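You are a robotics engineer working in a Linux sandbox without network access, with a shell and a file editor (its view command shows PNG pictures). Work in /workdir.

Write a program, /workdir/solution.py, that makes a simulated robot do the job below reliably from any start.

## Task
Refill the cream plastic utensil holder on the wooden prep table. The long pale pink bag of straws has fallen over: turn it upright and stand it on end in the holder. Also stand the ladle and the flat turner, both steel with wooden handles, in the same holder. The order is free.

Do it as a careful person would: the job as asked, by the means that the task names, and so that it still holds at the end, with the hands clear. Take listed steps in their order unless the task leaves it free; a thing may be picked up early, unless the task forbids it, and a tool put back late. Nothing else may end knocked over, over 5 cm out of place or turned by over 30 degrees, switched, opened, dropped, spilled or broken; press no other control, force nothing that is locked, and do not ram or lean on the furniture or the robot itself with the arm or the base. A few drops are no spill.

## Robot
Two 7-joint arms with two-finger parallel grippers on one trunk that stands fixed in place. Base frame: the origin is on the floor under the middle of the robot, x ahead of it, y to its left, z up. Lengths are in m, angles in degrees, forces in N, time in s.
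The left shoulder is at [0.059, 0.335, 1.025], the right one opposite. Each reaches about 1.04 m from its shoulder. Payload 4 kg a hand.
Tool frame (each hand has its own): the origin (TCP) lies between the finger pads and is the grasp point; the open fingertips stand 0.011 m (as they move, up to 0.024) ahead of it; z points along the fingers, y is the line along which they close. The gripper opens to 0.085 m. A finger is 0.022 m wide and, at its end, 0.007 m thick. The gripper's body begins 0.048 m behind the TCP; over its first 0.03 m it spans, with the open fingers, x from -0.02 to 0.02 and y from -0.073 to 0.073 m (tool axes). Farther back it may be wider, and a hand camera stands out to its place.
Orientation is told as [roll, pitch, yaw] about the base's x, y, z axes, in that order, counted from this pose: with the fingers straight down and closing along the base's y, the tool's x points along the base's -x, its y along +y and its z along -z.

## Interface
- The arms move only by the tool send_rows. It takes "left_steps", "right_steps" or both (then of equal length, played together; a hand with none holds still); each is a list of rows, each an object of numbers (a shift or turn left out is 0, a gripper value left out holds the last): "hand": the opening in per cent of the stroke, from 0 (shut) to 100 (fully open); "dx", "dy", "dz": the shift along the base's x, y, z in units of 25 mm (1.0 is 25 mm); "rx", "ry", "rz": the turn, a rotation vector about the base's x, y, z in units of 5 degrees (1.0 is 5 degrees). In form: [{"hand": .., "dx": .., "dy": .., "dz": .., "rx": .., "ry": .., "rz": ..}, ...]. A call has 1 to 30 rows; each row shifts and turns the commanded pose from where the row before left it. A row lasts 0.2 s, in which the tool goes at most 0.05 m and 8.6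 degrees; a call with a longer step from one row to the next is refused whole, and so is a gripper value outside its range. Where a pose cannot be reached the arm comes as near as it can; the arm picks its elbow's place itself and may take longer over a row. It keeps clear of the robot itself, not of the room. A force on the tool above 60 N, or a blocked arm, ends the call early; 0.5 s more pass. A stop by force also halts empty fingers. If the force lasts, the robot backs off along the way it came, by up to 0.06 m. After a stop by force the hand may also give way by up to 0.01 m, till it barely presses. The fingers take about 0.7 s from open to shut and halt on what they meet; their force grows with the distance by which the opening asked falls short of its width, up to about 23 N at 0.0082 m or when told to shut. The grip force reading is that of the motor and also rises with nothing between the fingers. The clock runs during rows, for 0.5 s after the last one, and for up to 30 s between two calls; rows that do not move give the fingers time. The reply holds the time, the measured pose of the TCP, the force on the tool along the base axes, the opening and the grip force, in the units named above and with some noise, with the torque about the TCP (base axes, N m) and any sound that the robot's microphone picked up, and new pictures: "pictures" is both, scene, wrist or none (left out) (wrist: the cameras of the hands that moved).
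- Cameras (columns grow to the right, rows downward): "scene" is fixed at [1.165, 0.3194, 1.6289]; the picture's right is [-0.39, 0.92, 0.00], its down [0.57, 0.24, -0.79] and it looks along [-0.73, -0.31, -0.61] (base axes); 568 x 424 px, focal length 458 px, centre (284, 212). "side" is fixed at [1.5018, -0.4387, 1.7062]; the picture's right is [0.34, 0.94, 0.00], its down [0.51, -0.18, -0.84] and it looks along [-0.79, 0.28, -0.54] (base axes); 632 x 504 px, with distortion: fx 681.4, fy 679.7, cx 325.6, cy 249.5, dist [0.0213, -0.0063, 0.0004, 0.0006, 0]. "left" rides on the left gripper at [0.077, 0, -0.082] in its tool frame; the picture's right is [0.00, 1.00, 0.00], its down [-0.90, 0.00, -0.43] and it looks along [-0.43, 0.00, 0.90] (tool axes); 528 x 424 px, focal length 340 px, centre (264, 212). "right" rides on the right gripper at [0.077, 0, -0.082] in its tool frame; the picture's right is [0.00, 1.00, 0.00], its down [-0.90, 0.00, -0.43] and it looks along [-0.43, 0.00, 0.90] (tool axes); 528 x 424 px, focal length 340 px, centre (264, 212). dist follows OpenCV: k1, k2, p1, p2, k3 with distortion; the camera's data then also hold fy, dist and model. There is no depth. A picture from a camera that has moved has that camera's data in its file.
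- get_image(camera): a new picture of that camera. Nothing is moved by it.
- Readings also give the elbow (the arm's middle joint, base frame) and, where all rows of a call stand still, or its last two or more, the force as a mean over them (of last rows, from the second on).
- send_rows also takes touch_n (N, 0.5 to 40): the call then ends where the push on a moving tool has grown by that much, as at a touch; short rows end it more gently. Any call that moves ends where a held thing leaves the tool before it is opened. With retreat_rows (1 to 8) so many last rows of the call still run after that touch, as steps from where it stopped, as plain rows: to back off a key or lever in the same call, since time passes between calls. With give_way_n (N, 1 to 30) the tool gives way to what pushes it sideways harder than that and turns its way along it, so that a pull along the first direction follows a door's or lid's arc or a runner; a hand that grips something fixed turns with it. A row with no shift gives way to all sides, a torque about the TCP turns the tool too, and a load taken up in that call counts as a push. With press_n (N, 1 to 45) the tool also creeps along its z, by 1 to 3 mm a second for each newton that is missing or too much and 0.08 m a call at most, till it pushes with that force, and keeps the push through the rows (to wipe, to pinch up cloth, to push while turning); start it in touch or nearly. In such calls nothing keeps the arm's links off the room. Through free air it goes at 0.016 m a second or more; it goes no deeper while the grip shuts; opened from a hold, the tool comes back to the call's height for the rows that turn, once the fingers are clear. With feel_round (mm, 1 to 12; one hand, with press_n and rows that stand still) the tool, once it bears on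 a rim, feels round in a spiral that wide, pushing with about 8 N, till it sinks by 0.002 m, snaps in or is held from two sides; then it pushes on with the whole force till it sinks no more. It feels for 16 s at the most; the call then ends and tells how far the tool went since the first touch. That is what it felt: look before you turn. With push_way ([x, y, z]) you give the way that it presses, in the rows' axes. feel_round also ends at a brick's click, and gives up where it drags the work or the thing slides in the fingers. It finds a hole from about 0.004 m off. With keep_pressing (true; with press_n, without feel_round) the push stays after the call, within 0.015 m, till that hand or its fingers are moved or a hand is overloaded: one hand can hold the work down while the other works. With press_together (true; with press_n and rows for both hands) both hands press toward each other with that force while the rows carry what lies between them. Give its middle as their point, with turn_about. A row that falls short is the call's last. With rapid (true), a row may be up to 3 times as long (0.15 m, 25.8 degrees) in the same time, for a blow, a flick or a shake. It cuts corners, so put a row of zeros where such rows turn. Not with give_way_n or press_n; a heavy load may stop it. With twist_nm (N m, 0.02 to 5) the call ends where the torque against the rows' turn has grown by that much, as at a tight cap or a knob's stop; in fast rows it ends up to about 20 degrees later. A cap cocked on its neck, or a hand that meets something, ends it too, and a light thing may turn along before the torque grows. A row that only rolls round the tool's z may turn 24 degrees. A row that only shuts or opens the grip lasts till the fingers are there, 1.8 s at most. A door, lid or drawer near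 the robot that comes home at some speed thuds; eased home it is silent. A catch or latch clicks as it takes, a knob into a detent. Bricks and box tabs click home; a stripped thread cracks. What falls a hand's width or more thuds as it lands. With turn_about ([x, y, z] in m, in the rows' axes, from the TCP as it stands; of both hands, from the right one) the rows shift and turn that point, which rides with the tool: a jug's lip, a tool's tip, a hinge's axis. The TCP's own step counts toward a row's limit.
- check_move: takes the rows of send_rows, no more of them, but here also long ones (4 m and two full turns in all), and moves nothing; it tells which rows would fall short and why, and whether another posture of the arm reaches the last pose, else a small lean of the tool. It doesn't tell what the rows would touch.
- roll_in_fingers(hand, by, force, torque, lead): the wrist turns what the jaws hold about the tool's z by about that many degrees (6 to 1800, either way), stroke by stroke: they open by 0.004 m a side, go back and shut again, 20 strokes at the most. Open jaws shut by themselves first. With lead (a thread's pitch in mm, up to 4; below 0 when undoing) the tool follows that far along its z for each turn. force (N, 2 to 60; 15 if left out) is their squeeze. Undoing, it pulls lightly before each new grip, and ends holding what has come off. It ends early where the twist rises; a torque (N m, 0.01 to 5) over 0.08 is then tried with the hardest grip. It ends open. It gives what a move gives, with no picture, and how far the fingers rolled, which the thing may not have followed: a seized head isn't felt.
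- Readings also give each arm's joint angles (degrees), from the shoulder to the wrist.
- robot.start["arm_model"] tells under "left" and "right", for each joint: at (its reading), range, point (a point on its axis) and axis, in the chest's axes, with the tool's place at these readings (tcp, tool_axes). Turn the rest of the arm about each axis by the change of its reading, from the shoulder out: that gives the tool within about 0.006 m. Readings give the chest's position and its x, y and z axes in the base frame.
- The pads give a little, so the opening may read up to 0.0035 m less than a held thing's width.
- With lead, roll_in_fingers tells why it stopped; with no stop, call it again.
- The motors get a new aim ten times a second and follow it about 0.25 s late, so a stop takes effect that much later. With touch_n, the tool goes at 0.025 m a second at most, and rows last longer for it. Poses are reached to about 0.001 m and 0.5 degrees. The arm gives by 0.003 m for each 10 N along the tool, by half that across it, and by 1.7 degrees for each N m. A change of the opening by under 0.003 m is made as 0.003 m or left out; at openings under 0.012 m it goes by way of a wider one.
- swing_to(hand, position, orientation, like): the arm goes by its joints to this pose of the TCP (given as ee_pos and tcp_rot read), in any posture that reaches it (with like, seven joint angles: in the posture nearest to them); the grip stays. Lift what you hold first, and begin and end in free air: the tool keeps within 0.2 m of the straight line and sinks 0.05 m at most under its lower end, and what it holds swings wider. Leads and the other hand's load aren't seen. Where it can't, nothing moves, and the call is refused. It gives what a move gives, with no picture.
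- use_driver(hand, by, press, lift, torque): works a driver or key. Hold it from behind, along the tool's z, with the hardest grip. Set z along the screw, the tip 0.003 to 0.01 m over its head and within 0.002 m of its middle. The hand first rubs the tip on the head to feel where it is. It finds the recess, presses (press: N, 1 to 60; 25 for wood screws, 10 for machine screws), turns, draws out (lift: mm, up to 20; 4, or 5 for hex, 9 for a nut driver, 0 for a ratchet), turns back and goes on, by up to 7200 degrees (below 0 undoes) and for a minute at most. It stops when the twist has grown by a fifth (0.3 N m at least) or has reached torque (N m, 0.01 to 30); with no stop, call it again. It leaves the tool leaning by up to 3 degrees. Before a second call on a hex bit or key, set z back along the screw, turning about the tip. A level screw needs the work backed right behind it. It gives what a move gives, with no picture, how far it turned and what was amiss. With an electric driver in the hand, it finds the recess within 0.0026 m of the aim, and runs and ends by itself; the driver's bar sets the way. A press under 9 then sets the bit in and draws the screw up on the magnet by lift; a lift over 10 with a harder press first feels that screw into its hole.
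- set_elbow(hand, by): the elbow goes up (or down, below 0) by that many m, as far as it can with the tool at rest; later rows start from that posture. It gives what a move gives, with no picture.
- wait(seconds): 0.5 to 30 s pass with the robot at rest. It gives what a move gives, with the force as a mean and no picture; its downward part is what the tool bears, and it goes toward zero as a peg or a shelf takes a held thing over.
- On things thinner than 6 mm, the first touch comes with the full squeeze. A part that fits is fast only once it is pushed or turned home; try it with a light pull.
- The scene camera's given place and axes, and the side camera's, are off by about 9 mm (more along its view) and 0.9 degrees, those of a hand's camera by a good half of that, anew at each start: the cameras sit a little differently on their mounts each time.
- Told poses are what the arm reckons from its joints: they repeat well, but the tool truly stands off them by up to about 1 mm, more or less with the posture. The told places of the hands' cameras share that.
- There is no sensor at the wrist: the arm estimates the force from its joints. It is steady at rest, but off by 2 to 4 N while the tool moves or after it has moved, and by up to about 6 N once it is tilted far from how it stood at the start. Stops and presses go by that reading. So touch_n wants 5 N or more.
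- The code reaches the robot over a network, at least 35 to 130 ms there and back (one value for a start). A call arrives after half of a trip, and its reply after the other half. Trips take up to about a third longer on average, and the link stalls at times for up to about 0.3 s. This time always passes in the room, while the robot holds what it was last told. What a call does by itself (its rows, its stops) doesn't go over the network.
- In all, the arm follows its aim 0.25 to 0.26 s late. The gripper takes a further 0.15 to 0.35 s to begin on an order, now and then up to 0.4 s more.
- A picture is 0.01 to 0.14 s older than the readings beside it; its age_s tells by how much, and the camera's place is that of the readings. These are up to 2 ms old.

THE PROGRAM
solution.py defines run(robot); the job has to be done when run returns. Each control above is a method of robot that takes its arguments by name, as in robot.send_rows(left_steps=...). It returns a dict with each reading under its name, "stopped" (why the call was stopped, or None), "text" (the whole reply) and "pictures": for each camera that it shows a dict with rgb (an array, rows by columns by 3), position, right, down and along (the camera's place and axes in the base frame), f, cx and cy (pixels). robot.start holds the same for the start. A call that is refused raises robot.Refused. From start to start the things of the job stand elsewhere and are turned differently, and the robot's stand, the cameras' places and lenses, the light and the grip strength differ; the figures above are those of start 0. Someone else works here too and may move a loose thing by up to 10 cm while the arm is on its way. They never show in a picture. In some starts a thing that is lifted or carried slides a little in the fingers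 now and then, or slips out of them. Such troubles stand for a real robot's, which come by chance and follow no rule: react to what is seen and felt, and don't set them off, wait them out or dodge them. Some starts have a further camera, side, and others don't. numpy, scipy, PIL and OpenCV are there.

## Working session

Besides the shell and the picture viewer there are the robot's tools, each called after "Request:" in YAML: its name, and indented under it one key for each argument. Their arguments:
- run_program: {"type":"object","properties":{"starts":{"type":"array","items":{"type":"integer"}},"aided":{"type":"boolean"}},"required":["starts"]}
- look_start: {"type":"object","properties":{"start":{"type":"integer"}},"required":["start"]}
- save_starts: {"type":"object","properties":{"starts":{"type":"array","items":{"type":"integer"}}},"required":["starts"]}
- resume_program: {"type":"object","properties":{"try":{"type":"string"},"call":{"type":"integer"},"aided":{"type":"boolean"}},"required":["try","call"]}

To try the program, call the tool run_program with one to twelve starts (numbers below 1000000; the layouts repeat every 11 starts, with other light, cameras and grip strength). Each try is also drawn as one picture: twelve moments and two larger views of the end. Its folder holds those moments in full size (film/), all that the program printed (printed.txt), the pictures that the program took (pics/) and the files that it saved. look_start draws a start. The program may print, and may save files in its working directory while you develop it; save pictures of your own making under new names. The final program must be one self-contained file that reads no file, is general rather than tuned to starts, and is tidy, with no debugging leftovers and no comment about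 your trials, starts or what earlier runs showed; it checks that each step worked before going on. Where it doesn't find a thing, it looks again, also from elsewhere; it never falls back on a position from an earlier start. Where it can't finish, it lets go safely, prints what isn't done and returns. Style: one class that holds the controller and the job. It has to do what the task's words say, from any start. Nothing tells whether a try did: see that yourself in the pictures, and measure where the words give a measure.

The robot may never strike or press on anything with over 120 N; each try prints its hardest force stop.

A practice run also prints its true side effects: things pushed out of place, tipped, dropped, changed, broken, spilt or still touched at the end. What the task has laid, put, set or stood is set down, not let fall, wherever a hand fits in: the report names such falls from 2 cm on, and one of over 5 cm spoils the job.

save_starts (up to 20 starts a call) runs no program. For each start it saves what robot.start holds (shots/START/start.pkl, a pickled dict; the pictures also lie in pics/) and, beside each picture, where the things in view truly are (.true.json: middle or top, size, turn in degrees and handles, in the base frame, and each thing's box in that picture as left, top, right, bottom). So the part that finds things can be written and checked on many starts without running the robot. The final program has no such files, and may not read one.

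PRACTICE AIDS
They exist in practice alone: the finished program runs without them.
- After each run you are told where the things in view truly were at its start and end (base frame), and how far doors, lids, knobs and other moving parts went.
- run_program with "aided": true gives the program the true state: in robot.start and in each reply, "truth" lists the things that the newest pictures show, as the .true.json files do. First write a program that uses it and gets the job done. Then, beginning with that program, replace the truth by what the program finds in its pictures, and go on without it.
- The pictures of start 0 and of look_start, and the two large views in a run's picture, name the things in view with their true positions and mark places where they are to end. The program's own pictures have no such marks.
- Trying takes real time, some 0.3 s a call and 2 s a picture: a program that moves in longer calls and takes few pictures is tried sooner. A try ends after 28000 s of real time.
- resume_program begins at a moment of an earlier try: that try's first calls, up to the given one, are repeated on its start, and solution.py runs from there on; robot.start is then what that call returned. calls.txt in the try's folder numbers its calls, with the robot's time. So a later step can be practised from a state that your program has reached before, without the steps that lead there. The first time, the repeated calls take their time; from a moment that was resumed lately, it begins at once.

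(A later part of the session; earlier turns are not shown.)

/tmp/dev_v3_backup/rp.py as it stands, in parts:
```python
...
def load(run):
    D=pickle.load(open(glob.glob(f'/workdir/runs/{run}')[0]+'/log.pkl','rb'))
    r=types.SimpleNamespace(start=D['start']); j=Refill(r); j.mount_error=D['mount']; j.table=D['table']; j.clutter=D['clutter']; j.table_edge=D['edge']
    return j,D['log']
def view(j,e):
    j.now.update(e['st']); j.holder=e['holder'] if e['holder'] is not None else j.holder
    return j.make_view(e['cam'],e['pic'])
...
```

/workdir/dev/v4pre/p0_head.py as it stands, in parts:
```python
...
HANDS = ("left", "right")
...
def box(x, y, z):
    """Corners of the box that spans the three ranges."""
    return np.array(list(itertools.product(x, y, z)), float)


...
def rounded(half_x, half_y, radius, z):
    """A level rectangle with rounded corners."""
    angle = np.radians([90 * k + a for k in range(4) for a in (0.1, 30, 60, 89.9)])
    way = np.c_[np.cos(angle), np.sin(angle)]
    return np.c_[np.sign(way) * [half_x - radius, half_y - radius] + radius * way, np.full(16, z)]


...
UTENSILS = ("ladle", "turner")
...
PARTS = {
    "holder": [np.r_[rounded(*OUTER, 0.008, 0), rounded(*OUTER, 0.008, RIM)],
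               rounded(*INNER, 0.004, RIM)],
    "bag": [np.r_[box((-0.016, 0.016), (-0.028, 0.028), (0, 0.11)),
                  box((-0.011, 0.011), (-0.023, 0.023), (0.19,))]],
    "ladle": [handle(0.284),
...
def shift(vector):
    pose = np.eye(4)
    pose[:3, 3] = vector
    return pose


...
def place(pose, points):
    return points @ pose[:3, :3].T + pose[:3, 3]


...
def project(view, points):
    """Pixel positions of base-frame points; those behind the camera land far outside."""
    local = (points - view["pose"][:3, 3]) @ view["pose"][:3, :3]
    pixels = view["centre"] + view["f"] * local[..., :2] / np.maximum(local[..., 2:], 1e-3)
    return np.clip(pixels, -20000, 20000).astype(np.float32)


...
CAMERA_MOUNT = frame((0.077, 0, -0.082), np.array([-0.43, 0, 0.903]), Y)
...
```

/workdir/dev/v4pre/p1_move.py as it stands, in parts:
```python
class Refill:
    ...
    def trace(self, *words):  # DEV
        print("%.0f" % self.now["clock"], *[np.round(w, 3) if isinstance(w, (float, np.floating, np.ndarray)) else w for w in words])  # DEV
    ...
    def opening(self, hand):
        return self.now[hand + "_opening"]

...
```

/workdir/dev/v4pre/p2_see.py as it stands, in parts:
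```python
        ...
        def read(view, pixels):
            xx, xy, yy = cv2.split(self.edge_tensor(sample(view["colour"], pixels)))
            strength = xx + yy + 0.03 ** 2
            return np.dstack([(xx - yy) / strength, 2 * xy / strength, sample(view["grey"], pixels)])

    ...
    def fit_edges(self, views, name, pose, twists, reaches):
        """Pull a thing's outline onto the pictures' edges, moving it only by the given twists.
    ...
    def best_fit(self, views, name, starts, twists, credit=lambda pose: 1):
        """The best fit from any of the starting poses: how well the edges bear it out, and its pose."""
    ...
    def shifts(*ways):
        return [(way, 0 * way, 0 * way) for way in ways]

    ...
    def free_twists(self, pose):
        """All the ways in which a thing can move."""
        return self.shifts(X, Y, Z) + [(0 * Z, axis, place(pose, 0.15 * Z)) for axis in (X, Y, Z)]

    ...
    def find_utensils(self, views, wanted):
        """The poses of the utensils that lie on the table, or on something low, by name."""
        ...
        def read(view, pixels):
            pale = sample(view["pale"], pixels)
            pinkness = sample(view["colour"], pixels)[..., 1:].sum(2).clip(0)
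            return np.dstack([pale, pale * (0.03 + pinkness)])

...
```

View /workdir/runs/026_start24/film.png

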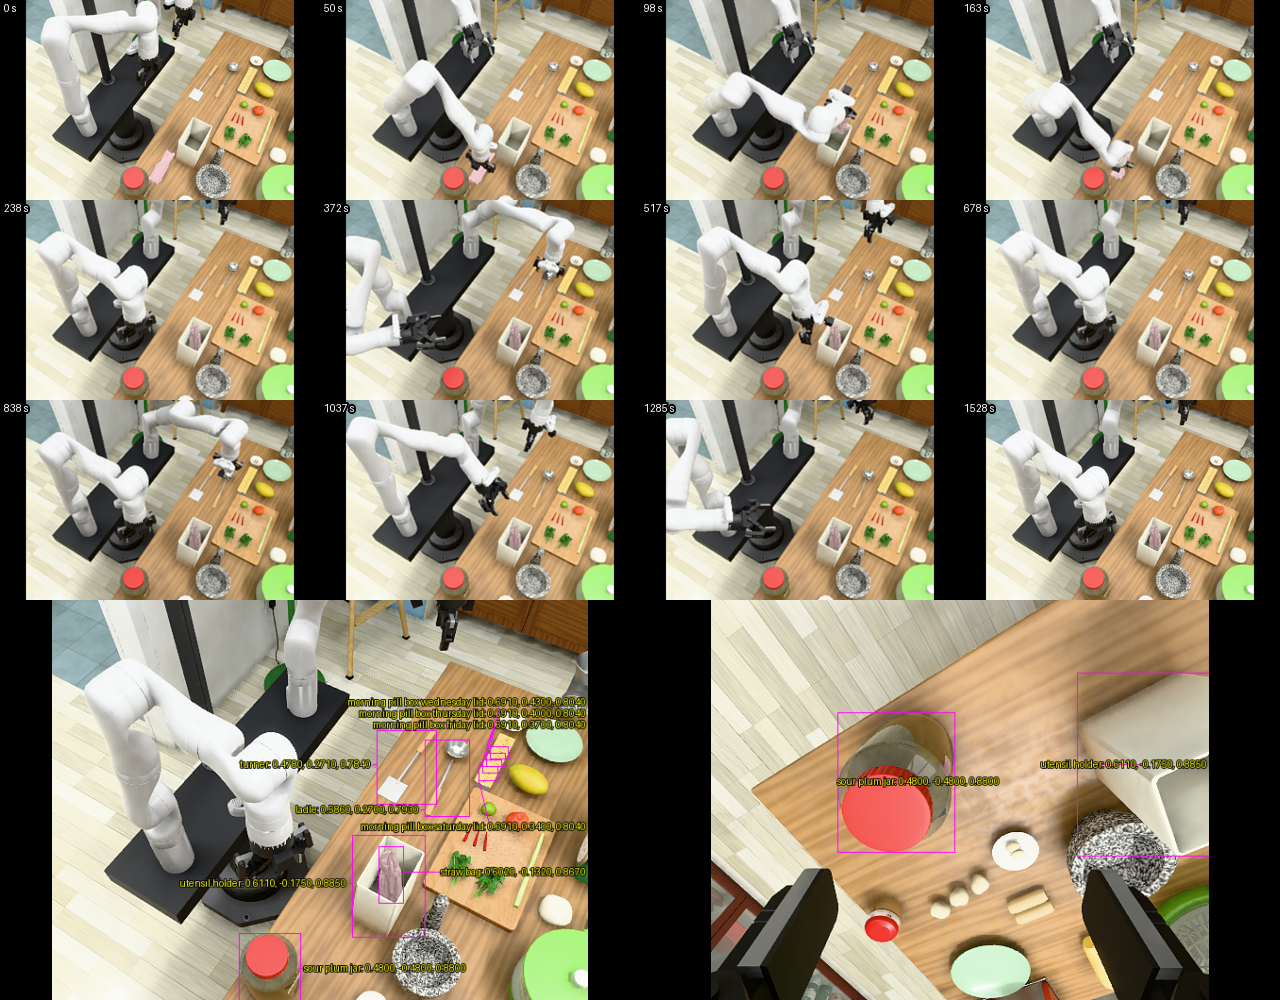

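```bash
cd /workdir/runs; for s in 22 27 28 31; do echo "--- $s"; grep -E "^[0-9]+ (turner|ladle) [0-9]|way |grip left|stopped|Trouble|in hand|  moved left" 026_start$s/trace.txt | awk '/moved left/{last=$0; next} /stopped/&&!/Trouble/{print "      last:" last} {print}' | grep -v "^Trouble: stopped" | sed -n '3,60p' | cut -c1-120 | grep -v "ladle [0-9]" | head -32; done
```

```text
--- 22
41 way right 0.445 (0.023, 15, 1) heading 82.611 [0.029 0.    0.018]
97 way left 0.609 (0.035, 10, 1) heading -22.058 [-0.034 -0.014  0.001]
108   grip left 0 0.018 21.5
      last:119   moved left [ 0.484 -0.03   1.279] [ 69.  -2.  10. 105.  78.  36. -85.] 0.018
131 stopped stopped in row 22 (left hand): the force on the tool changed by as much as was asked; the commanded pose now
132   grip left 0.045 0.045 0.0
166 way left 1.312 (0.085, 0, 1) heading 0.0 [0.469 0.459 0.784]
177   grip left 0 0.0 17.5
Trouble: the fingers did not close on the turner
178   grip left 0.045 0.045 0.1
200 turner 0.938 1.0 [0.51  0.296 0.784] 90.551
241 way left 1.566 (0.085, -15, 1) heading -89.449 [0.479 0.446 0.784]
252   grip left 0 0.018 21.7
264   grip left 0.045 0.045 0.1
280 way left 0.621 (0.035, 20, 1) heading 7.277 [-0.034  0.021  0.004]
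290   grip left 0 0.018 21.6
      last:286   moved left [0.482 0.292 0.853] [ 17.  34.  -2. 104.  26.  52.  52.] 0.045
293 stopped stopped in row 10 (left hand): the held thing left the tool; the commanded pose is now the measured one
313 turner 0.94 1.0 [0.48  0.418 0.784] 92.991
343 way left 1.886 (0.035, 30, 1) heading -7.755 [-0.034  0.023  0.004]
354   grip left 0 0.018 21.8
      last:357   moved left [0.487 0.292 1.058] [44. 26. 32. 82. 15. 85. 71.] 0.018
358 stopped stopped in row 7 (left hand): the held thing left the tool; the commanded pose is now the measured one
379 turner 0.946 1.0 [0.556 0.298 0.784] 106.077
420 way left 2.736 (0.05, 0, 1) heading 0.0 [0.517 0.387 0.784]
431   grip left 0 0.018 22.4
      last:427   moved left [0.583 0.204 0.851] [14. 42.  1. 83. -1. 55. 61.] 0.045
433 stopped stopped in row 3 (left hand): the held thing left the tool; the commanded pose is now the measured one
454 turner 0.949 1.0 [0.556 0.298 0.784] 106.628
487 way left 2.991 (0.085, 15, 1) heading 106.628 [0.517 0.387 0.784]
498   grip left 0 0.018 22.5
      last:504   moved left [0.547 0.29  0.908] [34. 40. 36. 84. -9. 67. 74.] 0.018
--- 27
47 way right 0.785 (0.019, 0, 1) heading 40.834 [0.029 0.    0.018]
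112 way left 1.303 (0.035, 10, -1) heading -18.77 [-0.026 -0.015  0.002]
124   grip left 0 0.018 21.0
      last:136   moved left [ 0.531 -0.064  1.28 ] [ 36.   8. -25.  96.  84.  41.  91.] 0.018
148 stopped stopped in row 22 (left hand): the force on the tool changed by as much as was asked; the commanded pose now
149   grip left 0.045 0.045 0.0
184 way left 1.166 (0.035, 20, 1) heading -19.208 [-0.034  0.021  0.004]
196   grip left 0 0.018 20.8
      last:191   moved left [0.471 0.215 0.855] [25. 36. -5. 99. 24. 58. 46.] 0.045
197 stopped stopped in row 6 (left hand): the held thing left the tool; the commanded pose is now the measured one
219 turner 0.91 1.0 [0.472 0.324 0.785] 89.686
249 way left 1.303 (0.035, 10, 1) heading -19.003 [-0.034  0.021  0.004]
260   grip left 0 0.018 20.2
      last:255   moved left [0.472 0.204 0.854] [ 17.  33.  -9. 102.  18.  51.  54.] 0.045
263 stopped stopped in row 10 (left hand): the held thing left the tool; the commanded pose is now the measured one
284 turner 0.902 1.0 [0.473 0.322 0.785] 89.156
313 way left 1.263 (0.035, 20, 1) heading -18.98 [-0.034  0.021  0.004]
324   grip left 0 0.018 21.2
334 in hand turner 0.344 [-0.122 -0.     0.034] 26.681
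Trouble: the turner is not seen in the hand
349   grip left 0.045 0.045 0.0
371 turner 0.875 1.0 [0.472 0.322 0.785] 89.211
401 way left 1.479 (0.035, 30, 1) heading -18.972 [-0.034  0.021  0.004]
413   grip left 0 0.018 20.5
423 in hand turner 0.582 [-0.17   0.     0.061] 38.269
423 way left 0.395 None heading -33.972 [-0.034  0.021  0.004]
428 in hand turner 0.697 [ 0.012 -0.    -0.002] -2.402
      last:431   moved left [ 0.469 -0.008  1.319] [37. 16. -8. 44.  7. 92. -8.] 0.018
443 stopped stopped in row 21 (left hand): the force on the tool changed by as much as was asked; the commanded pose now
      last:431   moved left [ 0.469 -0.008  1.319] [37. 16. -8. 44.  7. 92. -8.] 0.018
444 stopped stopped in row 3 (left hand): the force on the tool changed by as much as was asked; the commanded pose now 
445   grip left 0.045 0.045 0.1
--- 28
40 way right 1.418 (0.021, 8, 1) heading 113.654 [0.029 0.    0.018]
99 way left 1.045 (0.035, 10, 1) heading 9.219 [-0.034 -0.014  0.001]
110   grip left 0 0.018 28.4
      last:121   moved left [0.574 0.015 1.277] [ 80.  17.  32.  81.  57.  58. -78.] 0.018
132 stopped stopped in row 20 (left hand): the force on the tool changed by as much as was asked; the commanded pose now
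134   grip left 0.045 0.045 0.0
160 way left 1.898 (0.035, 10, -1) heading 38.109 [-0.034  0.021  0.004]
Trouble: the turner is no longer where it was
186 turner 0.931 1.0 [0.502 0.305 0.782] -93.274
214 way left 1.542 (0.035, 10, -1) heading 37.819 [-0.034  0.021  0.004]
223   grip left 0 0.018 28.8
      last:219   moved left [0.509 0.423 0.85 ] [-16.  35.   4.  98. -15.  52. 122.] 0.045
225 stopped stopped in row 4 (left hand): the held thing left the tool; the commanded pose is now the measured one
244 turner 0.947 1.0 [0.502 0.305 0.782] -93.066
272 way left 1.709 (0.035, 10, -1) heading 38.527 [-0.034  0.021  0.004]
282   grip left 0 0.018 28.9
      last:278   moved left [0.507 0.424 0.85 ] [-11.  35.  11.  98. -20.  53. 126.] 0.045
284 stopped stopped in row 7 (left hand): the held thing left the tool; the commanded pose is now the measured one
303 turner 0.943 1.0 [0.498 0.324 0.782] -92.082
331 way left 2.258 (0.035, 20, -1) heading -6.505 [-0.034  0.021  0.004]
341   grip left 0 0.018 28.2
351 in hand turner 0.613 [-0.035  0.     0.004] -8.024
354 way left 0.747 None heading 38.495 [-0.034  0.021  0.004]
358 in hand turner 0.736 [ 0.    -0.    -0.001] -0.592
      last:360   moved left [ 0.495 -0.013  1.299] [ 69.  37.   4.  41.  66. 108.  96.] 0.018
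371 stopped stopped in row 20 (left hand): the force on the tool changed by as much as was asked; the commanded pose now
      last:360   moved left [ 0.495 -0.013  1.299] [ 69.  37.   4.  41.  66. 108.  96.] 0.018
372 stopped stopped in row 3 (left hand): the force on the tool changed by as much as was asked; the commanded pose now 
373   grip left 0.045 0.045 0.0
--- 31
40 way right 0.703 (0.021, 8, 1) heading -13.388 [-0.029  0.     0.018]
      last:
54 stopped stopped in row 9 (right hand): the held thing left the tool; the commanded pose is now the measured one
74 turner 0.916 1.0 [0.487 0.294 0.784] -84.719
98 way right 1.167 (0.1, 0, 1) heading 115.504 [ 0.556 -0.208  0.795]
136 way right 0.576 (0.023, 15, 1) heading -13.671 [-0.029  0.     0.018]
Trouble: the bag is not seen in the hand
      last:
158 stopped stopped in row 1 (right hand): the held thing left the tool; the commanded pose is now the measured one
180 turner 0.916 1.0 [0.487 0.294 0.784] -84.731
208 way left 0.469 (0.035, 10, 1) heading -87.261 [0.026 0.014 0.002]
219   grip left 0 0.018 35.0
      last:229   moved left [ 0.532 -0.041  1.282] [ -4.  23. -23.  72. -60.  69.  89.] 0.018
240 stopped stopped in row 22 (left hand): the force on the tool changed by as much as was asked; the commanded pose now
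242   grip left 0.045 0.045 0.0
262 way left 1.86 (0.035, 10, -1) heading -87.878 [ 0.034 -0.021  0.004]
Trouble: the turner is no longer where it was
288 turner 0.925 1.0 [0.554 0.335 0.784] -85.656
314 way left 0.76 (0.035, 10, -1) heading -88.072 [ 0.034 -0.021  0.004]
325   grip left 0 0.018 34.8
      last:321   moved left [0.545 0.452 0.853] [-23.  39.  -4.  89.  -9.  55. 110.] 0.045
326 stopped stopped in row 4 (left hand): the held thing left the tool; the commanded pose is now the measured one
348 turner 0.916 1.0 [0.555 0.337 0.784] -85.617
376 way left 0.846 (0.035, 20, 1) heading -88.09 [ 0.034 -0.021  0.004]
392   grip left 0 0.018 34.9
      last:394   moved left [0.546 0.457 1.058] [-13.  32.  25.  66. -30.  95. -59.] 0.018
396 stopped stopped in row 5 (left hand): the held thing left the tool; the commanded pose is now the measured one
422 turner 0.93 1.0 [0.546 0.301 0.784] -100.154
450 way left 1.039 (0.035, 20, -1) heading -88.059 [ 0.034 -0.021  0.004]
460   grip left 0 0.018 35.0
473 in hand turner 0.769 [ 0.002 -0.    -0.003] 0.409
      last:474   moved left [0.543 0.046 1.302] [ -6.  23.  -7.  74. -73.  86. -85.] 0.018
```

```bash
cd /workdir/dev; cat > gstat.py <<'EOF'
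import glob,re,sys,numpy as np
rows=[]
for run in sys.argv[1:]:
  for d in sorted(glob.glob(f'/workdir/runs/{run}')):
    try: T=open(d+'/trace.txt').read().splitlines()
    except: continue
    name=None; cur=None
    for i,l in enumerate(T):
        if m:=re.search(r'== (\w+)',l): name=m[1]; cur=None
        if m:=re.search(r'way \w+ \S+ \(([\d.]+), (-?\d+), (-?\d)\)',l): shape=(float(m[1]),int(m[2]),int(m[3]))
        if m:=re.search(r'felt \w+ \[\s*(\S+)\s+(\S+)\s+([\d.]+)\s*\]',l): z=float(m[3])
        if name!='bag' and (m:=re.search(r'grip (\w+) 0 ([\d.]+) ([\d.]+)',l)) and cur is None:
            t=np.radians(abs(shape[1])); low=z-0.024*np.cos(t)-0.011*np.sin(t)-0.78
            cur=dict(run=d.split('/')[-1],name=name,shape=shape,low=low*1000,f=float(m[3]),out='miss' if float(m[2])<0.01 else 'ok'); rows.append(cur)
        if cur and cur['out']=='ok':
            if 'left the tool' in l: cur['out']='DROP'
            if (m:=re.search(r'in hand \w+ (\S+) \[(.*)\] (\S+)',l)) and 'ang' not in cur: cur['ang']=float(m[3])
for n in ('ladle','turner'):
    R=[r for r in rows if r['name']==n]
    print(n,len(R))
    for lo,hi in ((-5,0.5),(.5,1.5),(1.5,2.25),(2.25,3),(3,4),(4,6),(6,20)):
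        S=[r for r in R if lo<=r['low']<hi]
        print('  ',lo,hi,len(S),'drop',sum(r['out']=='DROP' for r in S),'miss',sum(r['out']=='miss' for r in S),'swing>5',sum(abs(r.get('ang',0))>5 for r in S))
    for t in (0,10,15,20,30):
        S=[r for r in R if abs(r['shape'][1])==t and r['low']<6]
        print('   tilt',t,len(S),'drop',sum(r['out']=='DROP' for r in S),'miss',sum(r['out']=='miss' for r in S),'swing>5',sum(abs(r.get('ang',0))>5 for r in S))
for r in rows:
    if r['out']!='ok' and r['low']<6: print(r['run'],r['name'],r['shape'],round(r['low'],1),r['f'],r['out'])
EOF
python3 gstat.py '0[012][0-9]_*'
```

```text
ladle 64
   -5 0.5 10 drop 0 miss 0 swing>5 1
   0.5 1.5 17 drop 0 miss 0 swing>5 3
   1.5 2.25 5 drop 0 miss 0 swing>5 1
   2.25 3 12 drop 0 miss 0 swing>5 2
   3 4 7 drop 0 miss 0 swing>5 2
   4 6 2 drop 0 miss 0 swing>5 0
   6 20 11 drop 2 miss 9 swing>5 0
   tilt 0 12 drop 0 miss 0 swing>5 1
   tilt 10 35 drop 0 miss 0 swing>5 5
   tilt 15 1 drop 0 miss 0 swing>5 0
   tilt 20 5 drop 0 miss 0 swing>5 3
   tilt 30 0 drop 0 miss 0 swing>5 0
turner 103
   -5 0.5 13 drop 4 miss 0 swing>5 1
   0.5 1.5 28 drop 2 miss 3 swing>5 2
   1.5 2.25 22 drop 4 miss 4 swing>5 1
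   2.25 3 17 drop 5 miss 0 swing>5 0
   3 4 12 drop 4 miss 1 swing>5 4
   4 6 1 drop 0 miss 0 swing>5 0
   6 20 10 drop 0 miss 10 swing>5 0
   tilt 0 14 drop 3 miss 2 swing>5 0
   tilt 10 35 drop 5 miss 2 swing>5 2
   tilt 15 10 drop 1 miss 2 swing>5 0
   tilt 20 19 drop 5 miss 1 swing>5 4
   tilt 30 15 drop 5 miss 1 swing>5 2
011_start0 turner (0.085, 0, 1) 3.0 12.8 miss
011_start1 turner (0.035, 20, 1) 0.7 24.2 miss
011_start6 turner (0.035, 30, -1) 1.7 30.2 miss
011_start6 turner (0.035, 30, -1) 1.7 37.6 DROP
011_start6 turner (0.035, 30, -1) 1.7 37.7 DROP
011_start6 turner (0.035, 30, -1) 1.7 37.7 DROP
011_start6 turner (0.035, 30, -1) 2.7 37.9 DROP
016_start6 turner (0.035, 10, -1) 1.5 37.2 DROP
016_start904 turner (0.085, 0, -1) 0.0 37.9 DROP
016_start904 turner (0.085, -15, -1) -0.0 37.4 DROP
016_start904 turner (0.085, 0, -1) 1.0 37.5 DROP
016_start910 turner (0.13, -15, 1) 2.0 28.8 miss
016_start917 turner (0.035, 10, -1) 1.5 40.0 miss
017_start1 turner (0.085, -15, 1) 2.0 24.5 miss
017_start901 turner (0.035, 20, 1) 3.7 20.8 DROP
017_start901 turner (0.035, 20, 1) 3.7 21.0 DROP
026_start22 turner (0.085, 0, 1) 2.0 17.5 miss
026_start22 turner (0.035, 20, 1) 2.7 21.6 DROP
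026_start22 turner (0.035, 30, 1) 2.7 21.8 DROP
026_start22 turner (0.05, 0, 1) 2.0 22.4 DROP
026_start26 turner (0.035, 10, -1) 1.5 19.4 miss
026_start27 turner (0.035, 20, 1) 3.7 20.8 DROP
026_start27 turner (0.035, 10, 1) 3.5 20.2 DROP
026_start28 turner (0.035, 10, -1) -0.5 28.8 DROP
026_start28 turner (0.035, 10, -1) -0.5 28.9 DROP
026_start31 turner (0.035, 10, -1) 2.5 34.8 DROP
026_start31 turner (0.035, 20, 1) 2.7 34.9 DROP
```

```bash
cd /workdir/dev; cat rp.py; cat t7.py; for s in 20 21 22 23 24 25 26 27 28 29 30 31; do echo $s $(grep -E "^[0-9]+ (ladle|turner) [0-9]" ../runs/026_start$s/trace.txt | head -2 | tr -d '[]' | awk '{print $2,$3,$7}') $(grep -m1 " holder" ../runs/026_start$s/trace.txt| awk '{print $3}'); done
```

```text
"""replay helpers"""
import pickle,glob,numpy as np,types,build,cv2
G={}; exec(build.source('dev'),G); globals().update({k:v for k,v in G.items() if not k.startswith('__')})
np.set_printoptions(precision=3,suppress=True,linewidth=200)
def load(run):
    D=pickle.load(open(glob.glob(f'/workdir/runs/{run}')[0]+'/log.pkl','rb'))
    r=types.SimpleNamespace(start=D['start']); j=Refill(r); j.mount_error=D['mount']; j.table=D['table']; j.clutter=D['clutter']; j.table_edge=D['edge']
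    return j,D['log']
def view(j,e):
    j.now.update(e['st']); j.holder=e['holder'] if e['holder'] is not None else j.holder
    return j.make_view(e['cam'],e['pic'])
def draw(v,name,pose,im=None,col=(0,255,0),sc=2):
    if im is None:
        im=(v['rgb'][:,:,::-1]*(0.5+0.5*v['clear'][...,None])).astype(np.uint8); im=cv2.resize(im,None,fx=sc,fy=sc,interpolation=cv2.INTER_CUBIC)
    for p in project(v,Refill.outline(v,name,pose)[0]): cv2.circle(im,(int((p[0]+.5)*sc),int((p[1]+.5)*sc)),1,col,-1)
    return im
"""replay the tours of runs: find things, compare with truth"""
from rp import *
import sys,time
def tru(E):
    T={}
    for e in E:
        for t in e['truth'] or []: T[t['name']]=t
    return T
for run in sys.argv[1:]:
  for d in sorted(glob.glob(f'/workdir/runs/{run}'),key=lambda d:(len(d),d)):
    j,L=load(d.split('/')[-1]); j.trace=lambda *a:None
    idx=[i for i,e in enumerate(L) if e['by'] in('tour','<listcomp>') ]
    groups=[]
    for i in idx:
        if groups and groups[-1][-1]==i-1: groups[-1].append(i)
        else: groups.append([i])
    for g in [g for g in groups if len(g)>=10][:3]:
        g=g[:10]; t0=time.process_time()
        V=[view(j,L[i]) for i in g]; j.holder=next(e['holder'] for e in L[g[-1]+1:]+L[::-1] if e['holder'] is not None); j.find_holder(V)
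        T=tru([L[i] for i in g]); want=[n for n in UTENSILS if n in T and T[n]['centre'][2]<0.85]
        U=j.find_utensils(V,want); U['bag']=j.find_bag(V); out=[]
        for n in LENGTH:
            t=T.get('straw bag' if n=='bag' else n); p=U.get(n)
            if p is None: out.append(f"{n}:None"+('' if t is None or t['centre'][2]>0.85 else ' MISSED')); continue
            if t is None or 'yaw' not in t: out.append(f'{n}: no truth'); continue
            c=place(p,LENGTH[n]/2*Z); ya=bearing(p[:3,2])-(t['yaw']-90 if n=='bag' else t['yaw']+180)
            out.append(f"{n}:{np.rint((c-t['centre'])*1000).astype(int)} {(ya+180)%360-180:.0f}")
        print(d[-8:],g[0],*out,round(time.process_time()-t0,1))
20 ladle 0.935 0.784 turner 0.928 0.784 0.822
21 turner 0.93 0.784 ladle 0.903 0.784 0.855
22 turner 0.938 0.784 ladle 0.931 0.784 0.798
23 turner 0.947 0.785 ladle 0.938 0.785 0.699
24 ladle 0.854 0.79 turner 0.736 0.789 0.798
25 turner 0.946 0.783 ladle 0.939 0.783 0.8
26 ladle 0.839 0.783 turner 0.768 0.783 0.936
27 turner 0.911 0.785 ladle 0.894 0.785 0.72
28 ladle 0.952 0.782 turner 0.926 0.782 0.716
29 ladle 0.941 0.784 turner 0.922 0.784 0.845
30 ladle 0.943 0.784 turner 0.942 0.784 0.896
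31 ladle 0.932 0.784 turner 0.897 0.784 0.831
```

```bash
cd /workdir/dev; cat > t20.py <<'EOF'
"""replay calibration of a run"""
from rp import *
import sys
for run in sys.argv[1:]:
  for d in sorted(glob.glob(f'/workdir/runs/{run}'),key=lambda d:(len(d),d)):
    j,L=load(d.split('/')[-1]); j.trace=lambda *a:None
    M=dict(j.mount_error)
    print(d[-11:],*[f"{h} {np.round(M[h][:3,3]*1000,1)} {np.round(np.degrees(Rotation.from_matrix(M[h][:3,:3]).as_rotvec()),2)}" for h in HANDS], round(j.table,4))
EOF
python3 t20.py '026_*'; python3 show.py 026_start24 4 0.6 0 2 4 6 8 1 3 5
```

```text
026_start20 left [ 8.   2.4 -0.8] [-0.24  0.24  0.22] right [ 5.9  1.6 -0.3] [-0.25 -0.21  0.17] 0.7801
026_start21 left [-7.8  4.7  3.4] [-0.01 -0.25 -0.31] right [-1.5 -2.3 10.1] [-0.41  0.14 -0.37] 0.7797
026_start22 left [1.8 8.9 5.1] [ 0.2  -0.34  0.01] right [ 1.6 -4.3 -5.3] [-0.18 -0.17 -0.51] 0.78
026_start23 left [-2.4 -5.   2.5] [-0.3   0.32 -0.03] right [-2.2  5.8 -1.5] [-0.69  0.04  0.46] 0.7806
026_start24 left [-0.8  0.1 -4.6] [-0.59 -0.37 -0.38] right [ 0.8 -2.4  8.3] [-0.68 -0.25 -0.04] 0.7785
026_start25 left [ 1.6 -2.7  5.7] [ 0.19 -0.09  0.28] right [-0.8 -3.6  0.3] [-0.31 -0.13  0.34] 0.7785
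026_start26 left [-1.  -0.6  0.5] [ 0.2   0.1  -0.09] right [-1.2 -1.   0.8] [0.15 0.26 0.16] 0.7794
026_start27 left [-2.   0.9  6.3] [ 0.06 -0.28 -0.13] right [ 0.2 -1.  -8.3] [ 0.64 -0.39  0.06] 0.7813
026_start28 left [ 2.1  0.2 -0.8] [-0.07 -0.21  0.35] right [3.9 9.6 1.3] [-0.36  0.19  0.1 ] 0.7775
026_start29 left [-1.   2.8 -4.8] [-0.26 -0.33 -0.56] right [ 4.4 -6.2  5.7] [ 0.39 -0.05 -0.12] 0.7804
026_start30 left [ 6.8  2.8 -8.7] [-0.27 -0.1   0.21] right [-1.8 -0.6 17.7] [ 0.5  -0.27 -0.17] 0.7795
026_start31 left [-2.4 -0.2  4.2] [-0.51 -0.19  0.08] right [-2.6  0.2 -5.5] [ 0.02 -0.17  0.  ] 0.7803
```

View /workdir/dev/m.png

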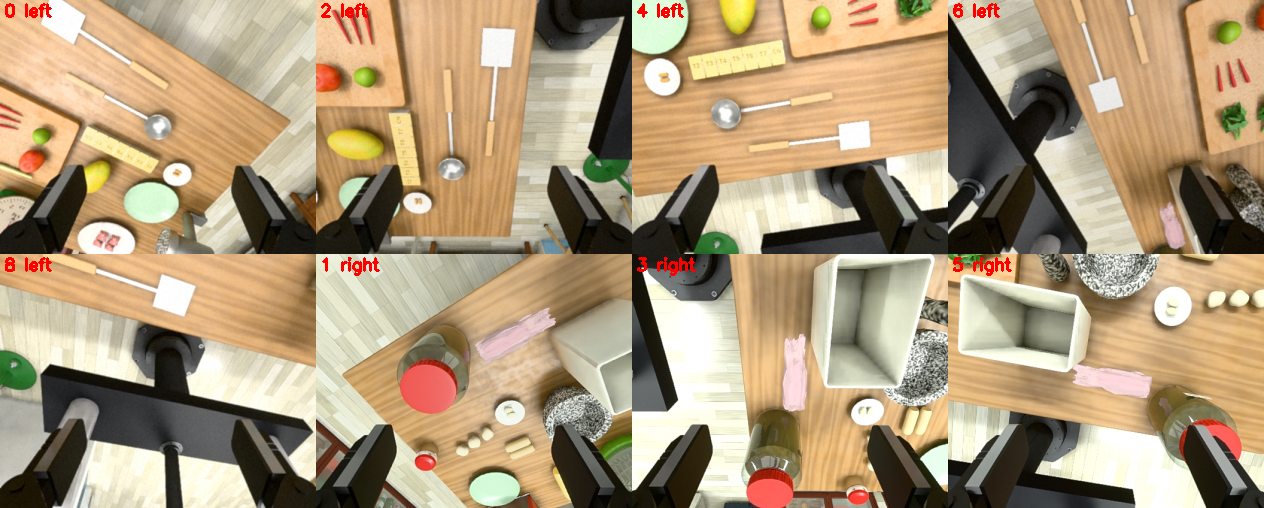

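```bash
cd /workdir/dev; cat > t21.py <<'EOF'
from rp import *
ims=[]
for run in ('026_start24','026_start22','026_start30'):
    j,L=load(run); E=[e for e in L[:10] if e['cam']=='left']
    V=[view(j,e) for e in E]
    im=np.median([v['rgb'] for v in V],0).astype(np.uint8)[:,:,::-1]
    v=dict(V[0],pose=CAMERA_MOUNT@j.mount_error['left'])
    sc=3; im=cv2.resize(np.uint8(255*(im/255)**0.6),None,fx=sc,fy=sc,interpolation=cv2.INTER_CUBIC)
    for s in (1,-1):
        B=box((-0.011,0.011),(s*0.0427,s*0.0497),(0.011,-0.026))
        P=(project(v,B)+.5)*sc
        for a,b in itertools.combinations(range(8),2):
            if (B[a]!=B[b]).sum()==1: cv2.line(im,tuple(P[a].astype(int)),tuple(P[b].astype(int)),(0,255,0),1)
    ims.append(im[740:]); print(V[0]['f'],V[0]['rgb'].shape)
cv2.imwrite('m.png',np.vstack([cv2.resize(i,(1400,int(1400*i.shape[0]/i.shape[1]))) for i in ims]))
EOF
python3 t21.py
```

```text
339.9 (424, 528, 3)
339.9 (424, 528, 3)
339.9 (424, 528, 3)
```

View /workdir/dev/m.png

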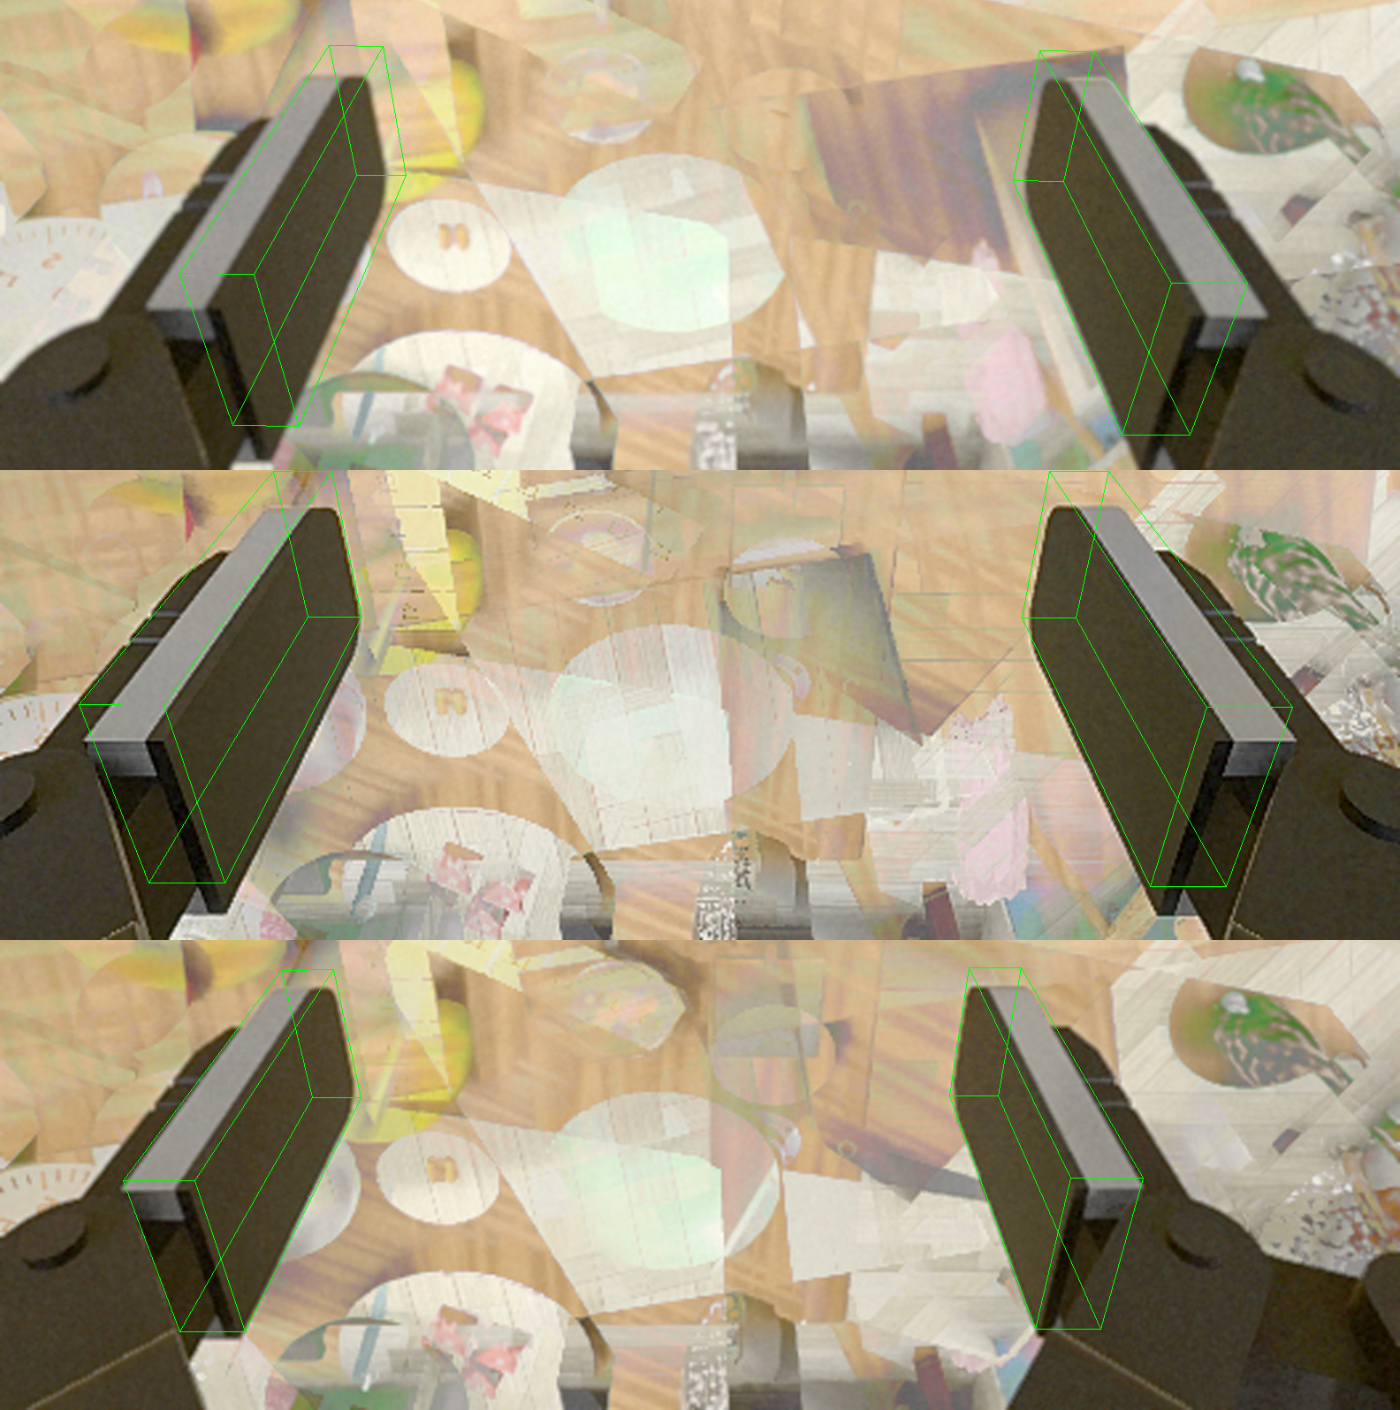

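```bash
cd /workdir/dev; cat > t22.py <<'EOF'
from rp import *
import sys
def pad(s):
    return np.concatenate([rounded(0.011,0.0188,0.003,s*y)[:,[0,2,1]]+[0,0,0.011-0.0188] for y in (0.0427,0.0492)])
PARTS['pads']=[pad(1),pad(-1)]
def fit(j,V,hand):
    P=[dict(v,pose=CAMERA_MOUNT@j.mount_error[hand],clear=np.ones_like(v['clear'])) for v in V]
    h=j.holder; j.holder=shift([9,9,9])
    r=j.best_fit(P,'pads',[shift(z*Z) for z in np.linspace(-0.012,0.012,9)],lambda _:j.shifts(X,Y,Z)); j.holder=h
    return r
if __name__=='__main__':
 for run in sys.argv[1:]:
  for d in sorted(glob.glob(f'/workdir/runs/{run}'),key=lambda d:(len(d),d)):
    j,L=load(d.split('/')[-1]); j.trace=lambda *a:None; out=[]
    H=next(e['holder'] for e in L[11:] if e['holder'] is not None)
    for hand in HANDS:
        V=[view(j,e) for e in L[:10] if e['cam']==hand]; j.holder=H
        s,p=fit(j,V,hand)
        hz=j.fit_edges(V,'holder',H,j.shifts(X,Y,Z),(6,3,2,2))
        o=f"{hand[0]} {s:.2f} {np.round(p[:3,3]*1000,1)} hz {(hz[0][2,3]-.78)*1000:.1f}({hz[1][:,0].sum()})"
        if hand=='left':
            U=j.find_utensils(V,UTENSILS)
            for n in U:
                q=j.fit_edges(V,n,U[n],j.free_twists(U[n]),(6,3,2,2))[0]; o+=f" {n[0]} {(place(q,0.15*Z)[2]-.784)*1000:.1f}"
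        out.append(o)
    print(d[-8:],*out,sep=' | ')
EOF
(python3 t22.py '026_*' > /tmp/a.txt 2>&1 & python3 t22.py '017_*' > /tmp/b.txt 2>&1; wait); cat /tmp/a.txt /tmp/b.txt
```

```text
_start20 | l 0.82 [ 0.7  0.3 -0.7] hz -4.3(228) l -1.4 t -0.3 | r 0.84 [ 0.6  0.9 -2.6] hz 0.6(399)
_start21 | l 0.78 [ 0.7  0.1 -2.2] hz -0.9(283) t 2.3 l 3.5 | r 0.88 [-0.2  0.3 -0.3] hz -0.1(475)
_start22 | l 0.82 [-1.8  0.4 -1.9] hz -0.1(535) l 0.3 t 1.7 | r 0.90 [ 0.1  0.7 -0.5] hz -0.7(453)
_start23 | l 0.74 [ 0.8 -0.5 -0.9] hz -0.2(612) l 0.3 t 0.5 | r 0.78 [ 0.4 -0.3 -2.6] hz 5.2(221)
_start24 | l 0.77 [ 1.8 -0.6 -5. ] hz -16.7(23) l 5.5 t 7.3 | r 0.86 [0.6 0.3 0.3] hz -1.6(911)
_start25 | l 0.81 [  0.9  -0.2 -11.1] hz -1.7(648) t -0.4 l 0.0 | r 0.86 [ 0.7 -0.6 -0.2] hz 3.1(270)
_start26 | l 0.82 [ 0.6 -0.  -8.6] hz 0.5(123) t -2.3 l -2.1 | r 0.90 [ 0.  -0.2  0.1] hz -0.6(923)
_start27 | l 0.81 [ 1.  -0.8 -3. ] hz 0.0(281) t 5.0 l 5.4 | r 0.79 [ 0.8 -0.1 -2.5] hz -0.6(472)
_start28 | l 0.76 [  0.4   0.3 -11.5] hz -1.2(540) l -1.4 t -0.5 | r 0.74 [-2.5  0.3 -2.2] hz -1.0(267)
_start29 | l 0.79 [ 1.1  0.3 -3.4] hz 1.5(369) l 1.7 t 2.8 | r 0.86 [0.4 0.3 0. ] hz 0.2(376)
_start30 | l 0.80 [ 0.4 -0.1 -0.8] hz -0.1(322) t 0.9 l 0.3 | r 0.82 [ 0.3  0.1 -1. ] hz -0.2(578)
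_start31 | l 0.84 [ 0.6 -0.1 -1.5] hz 0.6(278) l 2.7 t 3.6 | r 0.77 [ 0.8 -0.1 -9.3] hz -1.0(462)
7_start0 | l 0.85 [0.9 1.5 0.1] hz -0.7(478) t -0.0 l -0.4 | r 0.88 [ 0.3 -0.  -1.6] hz -1.1(403)
7_start1 | l 0.85 [ 0.7  0.3 -0.8] hz -1.1(725) t 0.2 l -0.3 | r 0.84 [ 0.7  0.3 -1.3] hz 3.1(257)
7_start4 | l 0.84 [-0.3  0.2 -1.1] hz -0.4(123) t -0.3 l 1.1 | r 0.79 [ 0.8  0.7 -1.5] hz 0.6(925)
7_start6 | l 0.79 [ 0.6  0.1 -2.3] hz 0.1(555) l 0.7 t 1.2 | r 0.84 [ 0.1  0.2 -1.9] hz 0.9(263)
_start16 | l 0.82 [ 0.7 -0.4 -1.3] hz -0.0(318) t 1.9 l 2.0 | r 0.83 [ 0.8  0.3 -1.2] hz 0.2(425)
start901 | l 0.85 [-0.1  0.3 -0.9] hz -2.9(245) t 2.4 l 2.5 | r 0.89 [ 0.7 -0.3 -2.8] hz 1.1(506)
start904 | l 0.82 [ 0.4  0.3 -0.8] hz -5.5(26) l 1.1 t 2.2 | r 0.86 [0.2 0.5 1.3] hz -2.2(970)
start905 | l 0.79 [ 0.9 -0.1 -1.8] hz -0.9(630) t 1.7 l 2.0 | r 0.80 [ 0.4  0.1 -2.2] hz 3.2(253)
start910 | l 0.84 [ 0.4 -0.2  0.4] hz -2.9(356) t -1.0 l -2.6 | r 0.79 [ 0.2 -0.4 -0.2] hz -0.7(582)
start911 | l 0.82 [ 0.3 -0.  -1. ] hz 3.1(254) l 1.0 t 1.9 | r 0.83 [ 0.5 -0.1 -0.7] hz -0.5(432)
start917 | l 0.90 [ 1.9 -0.3 -3.2] hz 2.2(104) t -1.6 l -1.4 | r 0.77 [  0.2  -0.  -11.6] hz 0.2(876)
start920 | l 0.85 [ 0.6  0.1 -0.8] hz -1.0(399) t 0.0 l -0.8 | r 0.76 [ 0.8 -0.3 -0.1] hz 3.8(295)
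```

```bash
cd /workdir/dev; cat > t23.py <<'EOF'
from rp import *
import sys,re
def gap(j,V,hand):
    cam=CAMERA_MOUNT@j.mount_error[hand]; corner=np.array([-0.011,0,0.008])
    row=int(project(dict(V[0],pose=cam),corner)[1])
    profile=np.max([v['rgb'][row-25:row+25,:,1] for v in V],0).min(0).astype(float)
    mid=len(profile)//2; dark=profile[mid-200:mid+200].min(); 
    thr=(np.percentile(profile[mid-90:mid+90],50)+np.percentile(profile[mid-200:mid+200],10))/2
    g=(profile[mid-200:mid+200]>thr).sum()
    g2=(profile[mid-200:mid+200]>70).sum()
    depth=(corner-cam[:3,3])@cam[:3,2]
    return [(V[0]['f']*j.opening(hand)/x-depth)/cam[2,2] for x in (g,g2)],thr,profile[mid-90:mid+90].min(),np.percentile(profile[mid-200:mid+200],10)
ref={}
for f in ('/tmp/a.txt','/tmp/b.txt'):
    for l in open(f):
        m=re.findall(r' [lt] (-?[\d.]+)(?= [lt|])',l.split('hz')[1]); ref[l[:8]]=np.mean([float(x) for x in m])
A=[]
for run in sys.argv[1:]:
  for d in sorted(glob.glob(f'/workdir/runs/{run}'),key=lambda d:(len(d),d)):
    j,L=load(d.split('/')[-1]); j.trace=lambda *a:None; out=[]
    for hand in HANDS:
        V=[view(j,e) for e in L[:10] if e['cam']==hand]
        g,thr,lo,dk=gap(j,V,hand); out.append(f"{g[0]*1000:5.1f} {g[1]*1000:5.1f} thr {thr:.0f} bg {lo:.0f} dk {dk:.0f}")
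        if hand=='left': A.append((g[0]*1000,g[1]*1000,ref[d[-8:]]))
    print(d[-8:],f"{ref[d[-8:]]:5.1f}",*out,sep=' | ')
A=np.array(A); print(A[:,2].std(), [( (A[:,2]+A[:,k]).mean(),(A[:,2]+A[:,k]).std()) for k in (0,1)])
EOF
python3 t23.py '026_*' '017_*'
```

```text
_start20 |  -0.8 |  -6.2  -6.7 thr 104 bg 143 dk 21 |  -1.0  -1.0 thr 106 bg 126 dk 5
_start21 |   2.9 |  -2.5  -3.5 thr 120 bg 128 dk 30 |   0.8   0.8 thr 120 bg 153 dk 25
_start22 |   1.0 |   0.8   0.3 thr 93 bg 117 dk 22 |  -0.1  -0.1 thr 121 bg 125 dk 19
_start23 |   0.4 |   0.1  -1.0 thr 126 bg 183 dk 29 |  -1.3  -1.8 thr 124 bg 173 dk 26
_start24 |   6.4 |  -5.1  -5.1 thr 112 bg 132 dk 30 |   0.9   0.4 thr 139 bg 156 dk 31
_start25 |  -0.2 |   0.1   0.1 thr 115 bg 138 dk 22 |   0.4  -0.7 thr 107 bg 155 dk 24
_start26 |  -2.2 |   1.2   0.7 thr 118 bg 118 dk 24 |   0.4   0.4 thr 78 bg 115 dk 14
_start27 |   5.2 |  -2.4  -2.9 thr 129 bg 170 dk 34 |  -0.5  -1.1 thr 145 bg 209 dk 38
_start28 |  -0.9 |   1.5   0.4 thr 120 bg 161 dk 28 |   1.5  -0.6 thr 125 bg 111 dk 29
_start29 |   2.2 |  -1.9  -2.5 thr 120 bg 171 dk 31 |   0.7   0.7 thr 117 bg 177 dk 24
_start30 |   0.6 | -12.6 -13.1 thr 100 bg 139 dk 29 |   4.6  -0.6 thr 122 bg 86 dk 23
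_start31 |   3.2 |  -0.2  -0.2 thr 90 bg 117 dk 16 |  -0.7  -1.3 thr 114 bg 132 dk 21
7_start0 |  -0.2 |   1.5   0.6 thr 144 bg 145 dk 36 |  -0.1  -0.7 thr 111 bg 134 dk 21
7_start1 |  -0.0 |   0.1   0.1 thr 105 bg 148 dk 19 |  -0.1  -0.6 thr 116 bg 179 dk 21
7_start4 |   0.4 |   0.6   0.1 thr 109 bg 118 dk 18 |  -4.5  -4.5 thr 82 bg 119 dk 18
7_start6 |   0.9 |  -0.2  -0.7 thr 109 bg 137 dk 25 |  -0.3  -1.4 thr 140 bg 164 dk 31
_start16 |   1.9 |  -0.9  -1.9 thr 132 bg 168 dk 34 |  -3.1  -4.1 thr 148 bg 211 dk 42
start901 |   2.5 |   0.7   0.2 thr 110 bg 123 dk 28 |  -1.3  -1.3 thr 112 bg 153 dk 18
start904 |   1.7 |  -0.5  -0.5 thr 101 bg 109 dk 24 |   2.3   2.3 thr 120 bg 134 dk 27
start905 |   1.9 |  -0.5  -1.0 thr 96 bg 114 dk 17 |  -1.3  -1.8 thr 103 bg 140 dk 23
start910 |  -1.8 |   1.5   1.1 thr 117 bg 144 dk 26 |   2.8   0.2 thr 136 bg 127 dk 33
start911 |   1.4 |  -0.1  -0.5 thr 105 bg 121 dk 23 |   0.1  -0.4 thr 121 bg 164 dk 24
start917 |  -1.5 |  -6.8  -8.1 thr 118 bg 146 dk 24 |   0.2  -0.4 thr 114 bg 156 dk 35
start920 |  -0.4 |   0.4  -0.1 thr 117 bg 166 dk 29 |  -3.7  -5.3 thr 149 bg 250 dk 44
2.0342797916789452 [(np.float64(-0.295600085526532), np.float64(3.5506359410810124)), (np.float64(-0.8308285234118253), np.float64(3.649681312891172))]
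```

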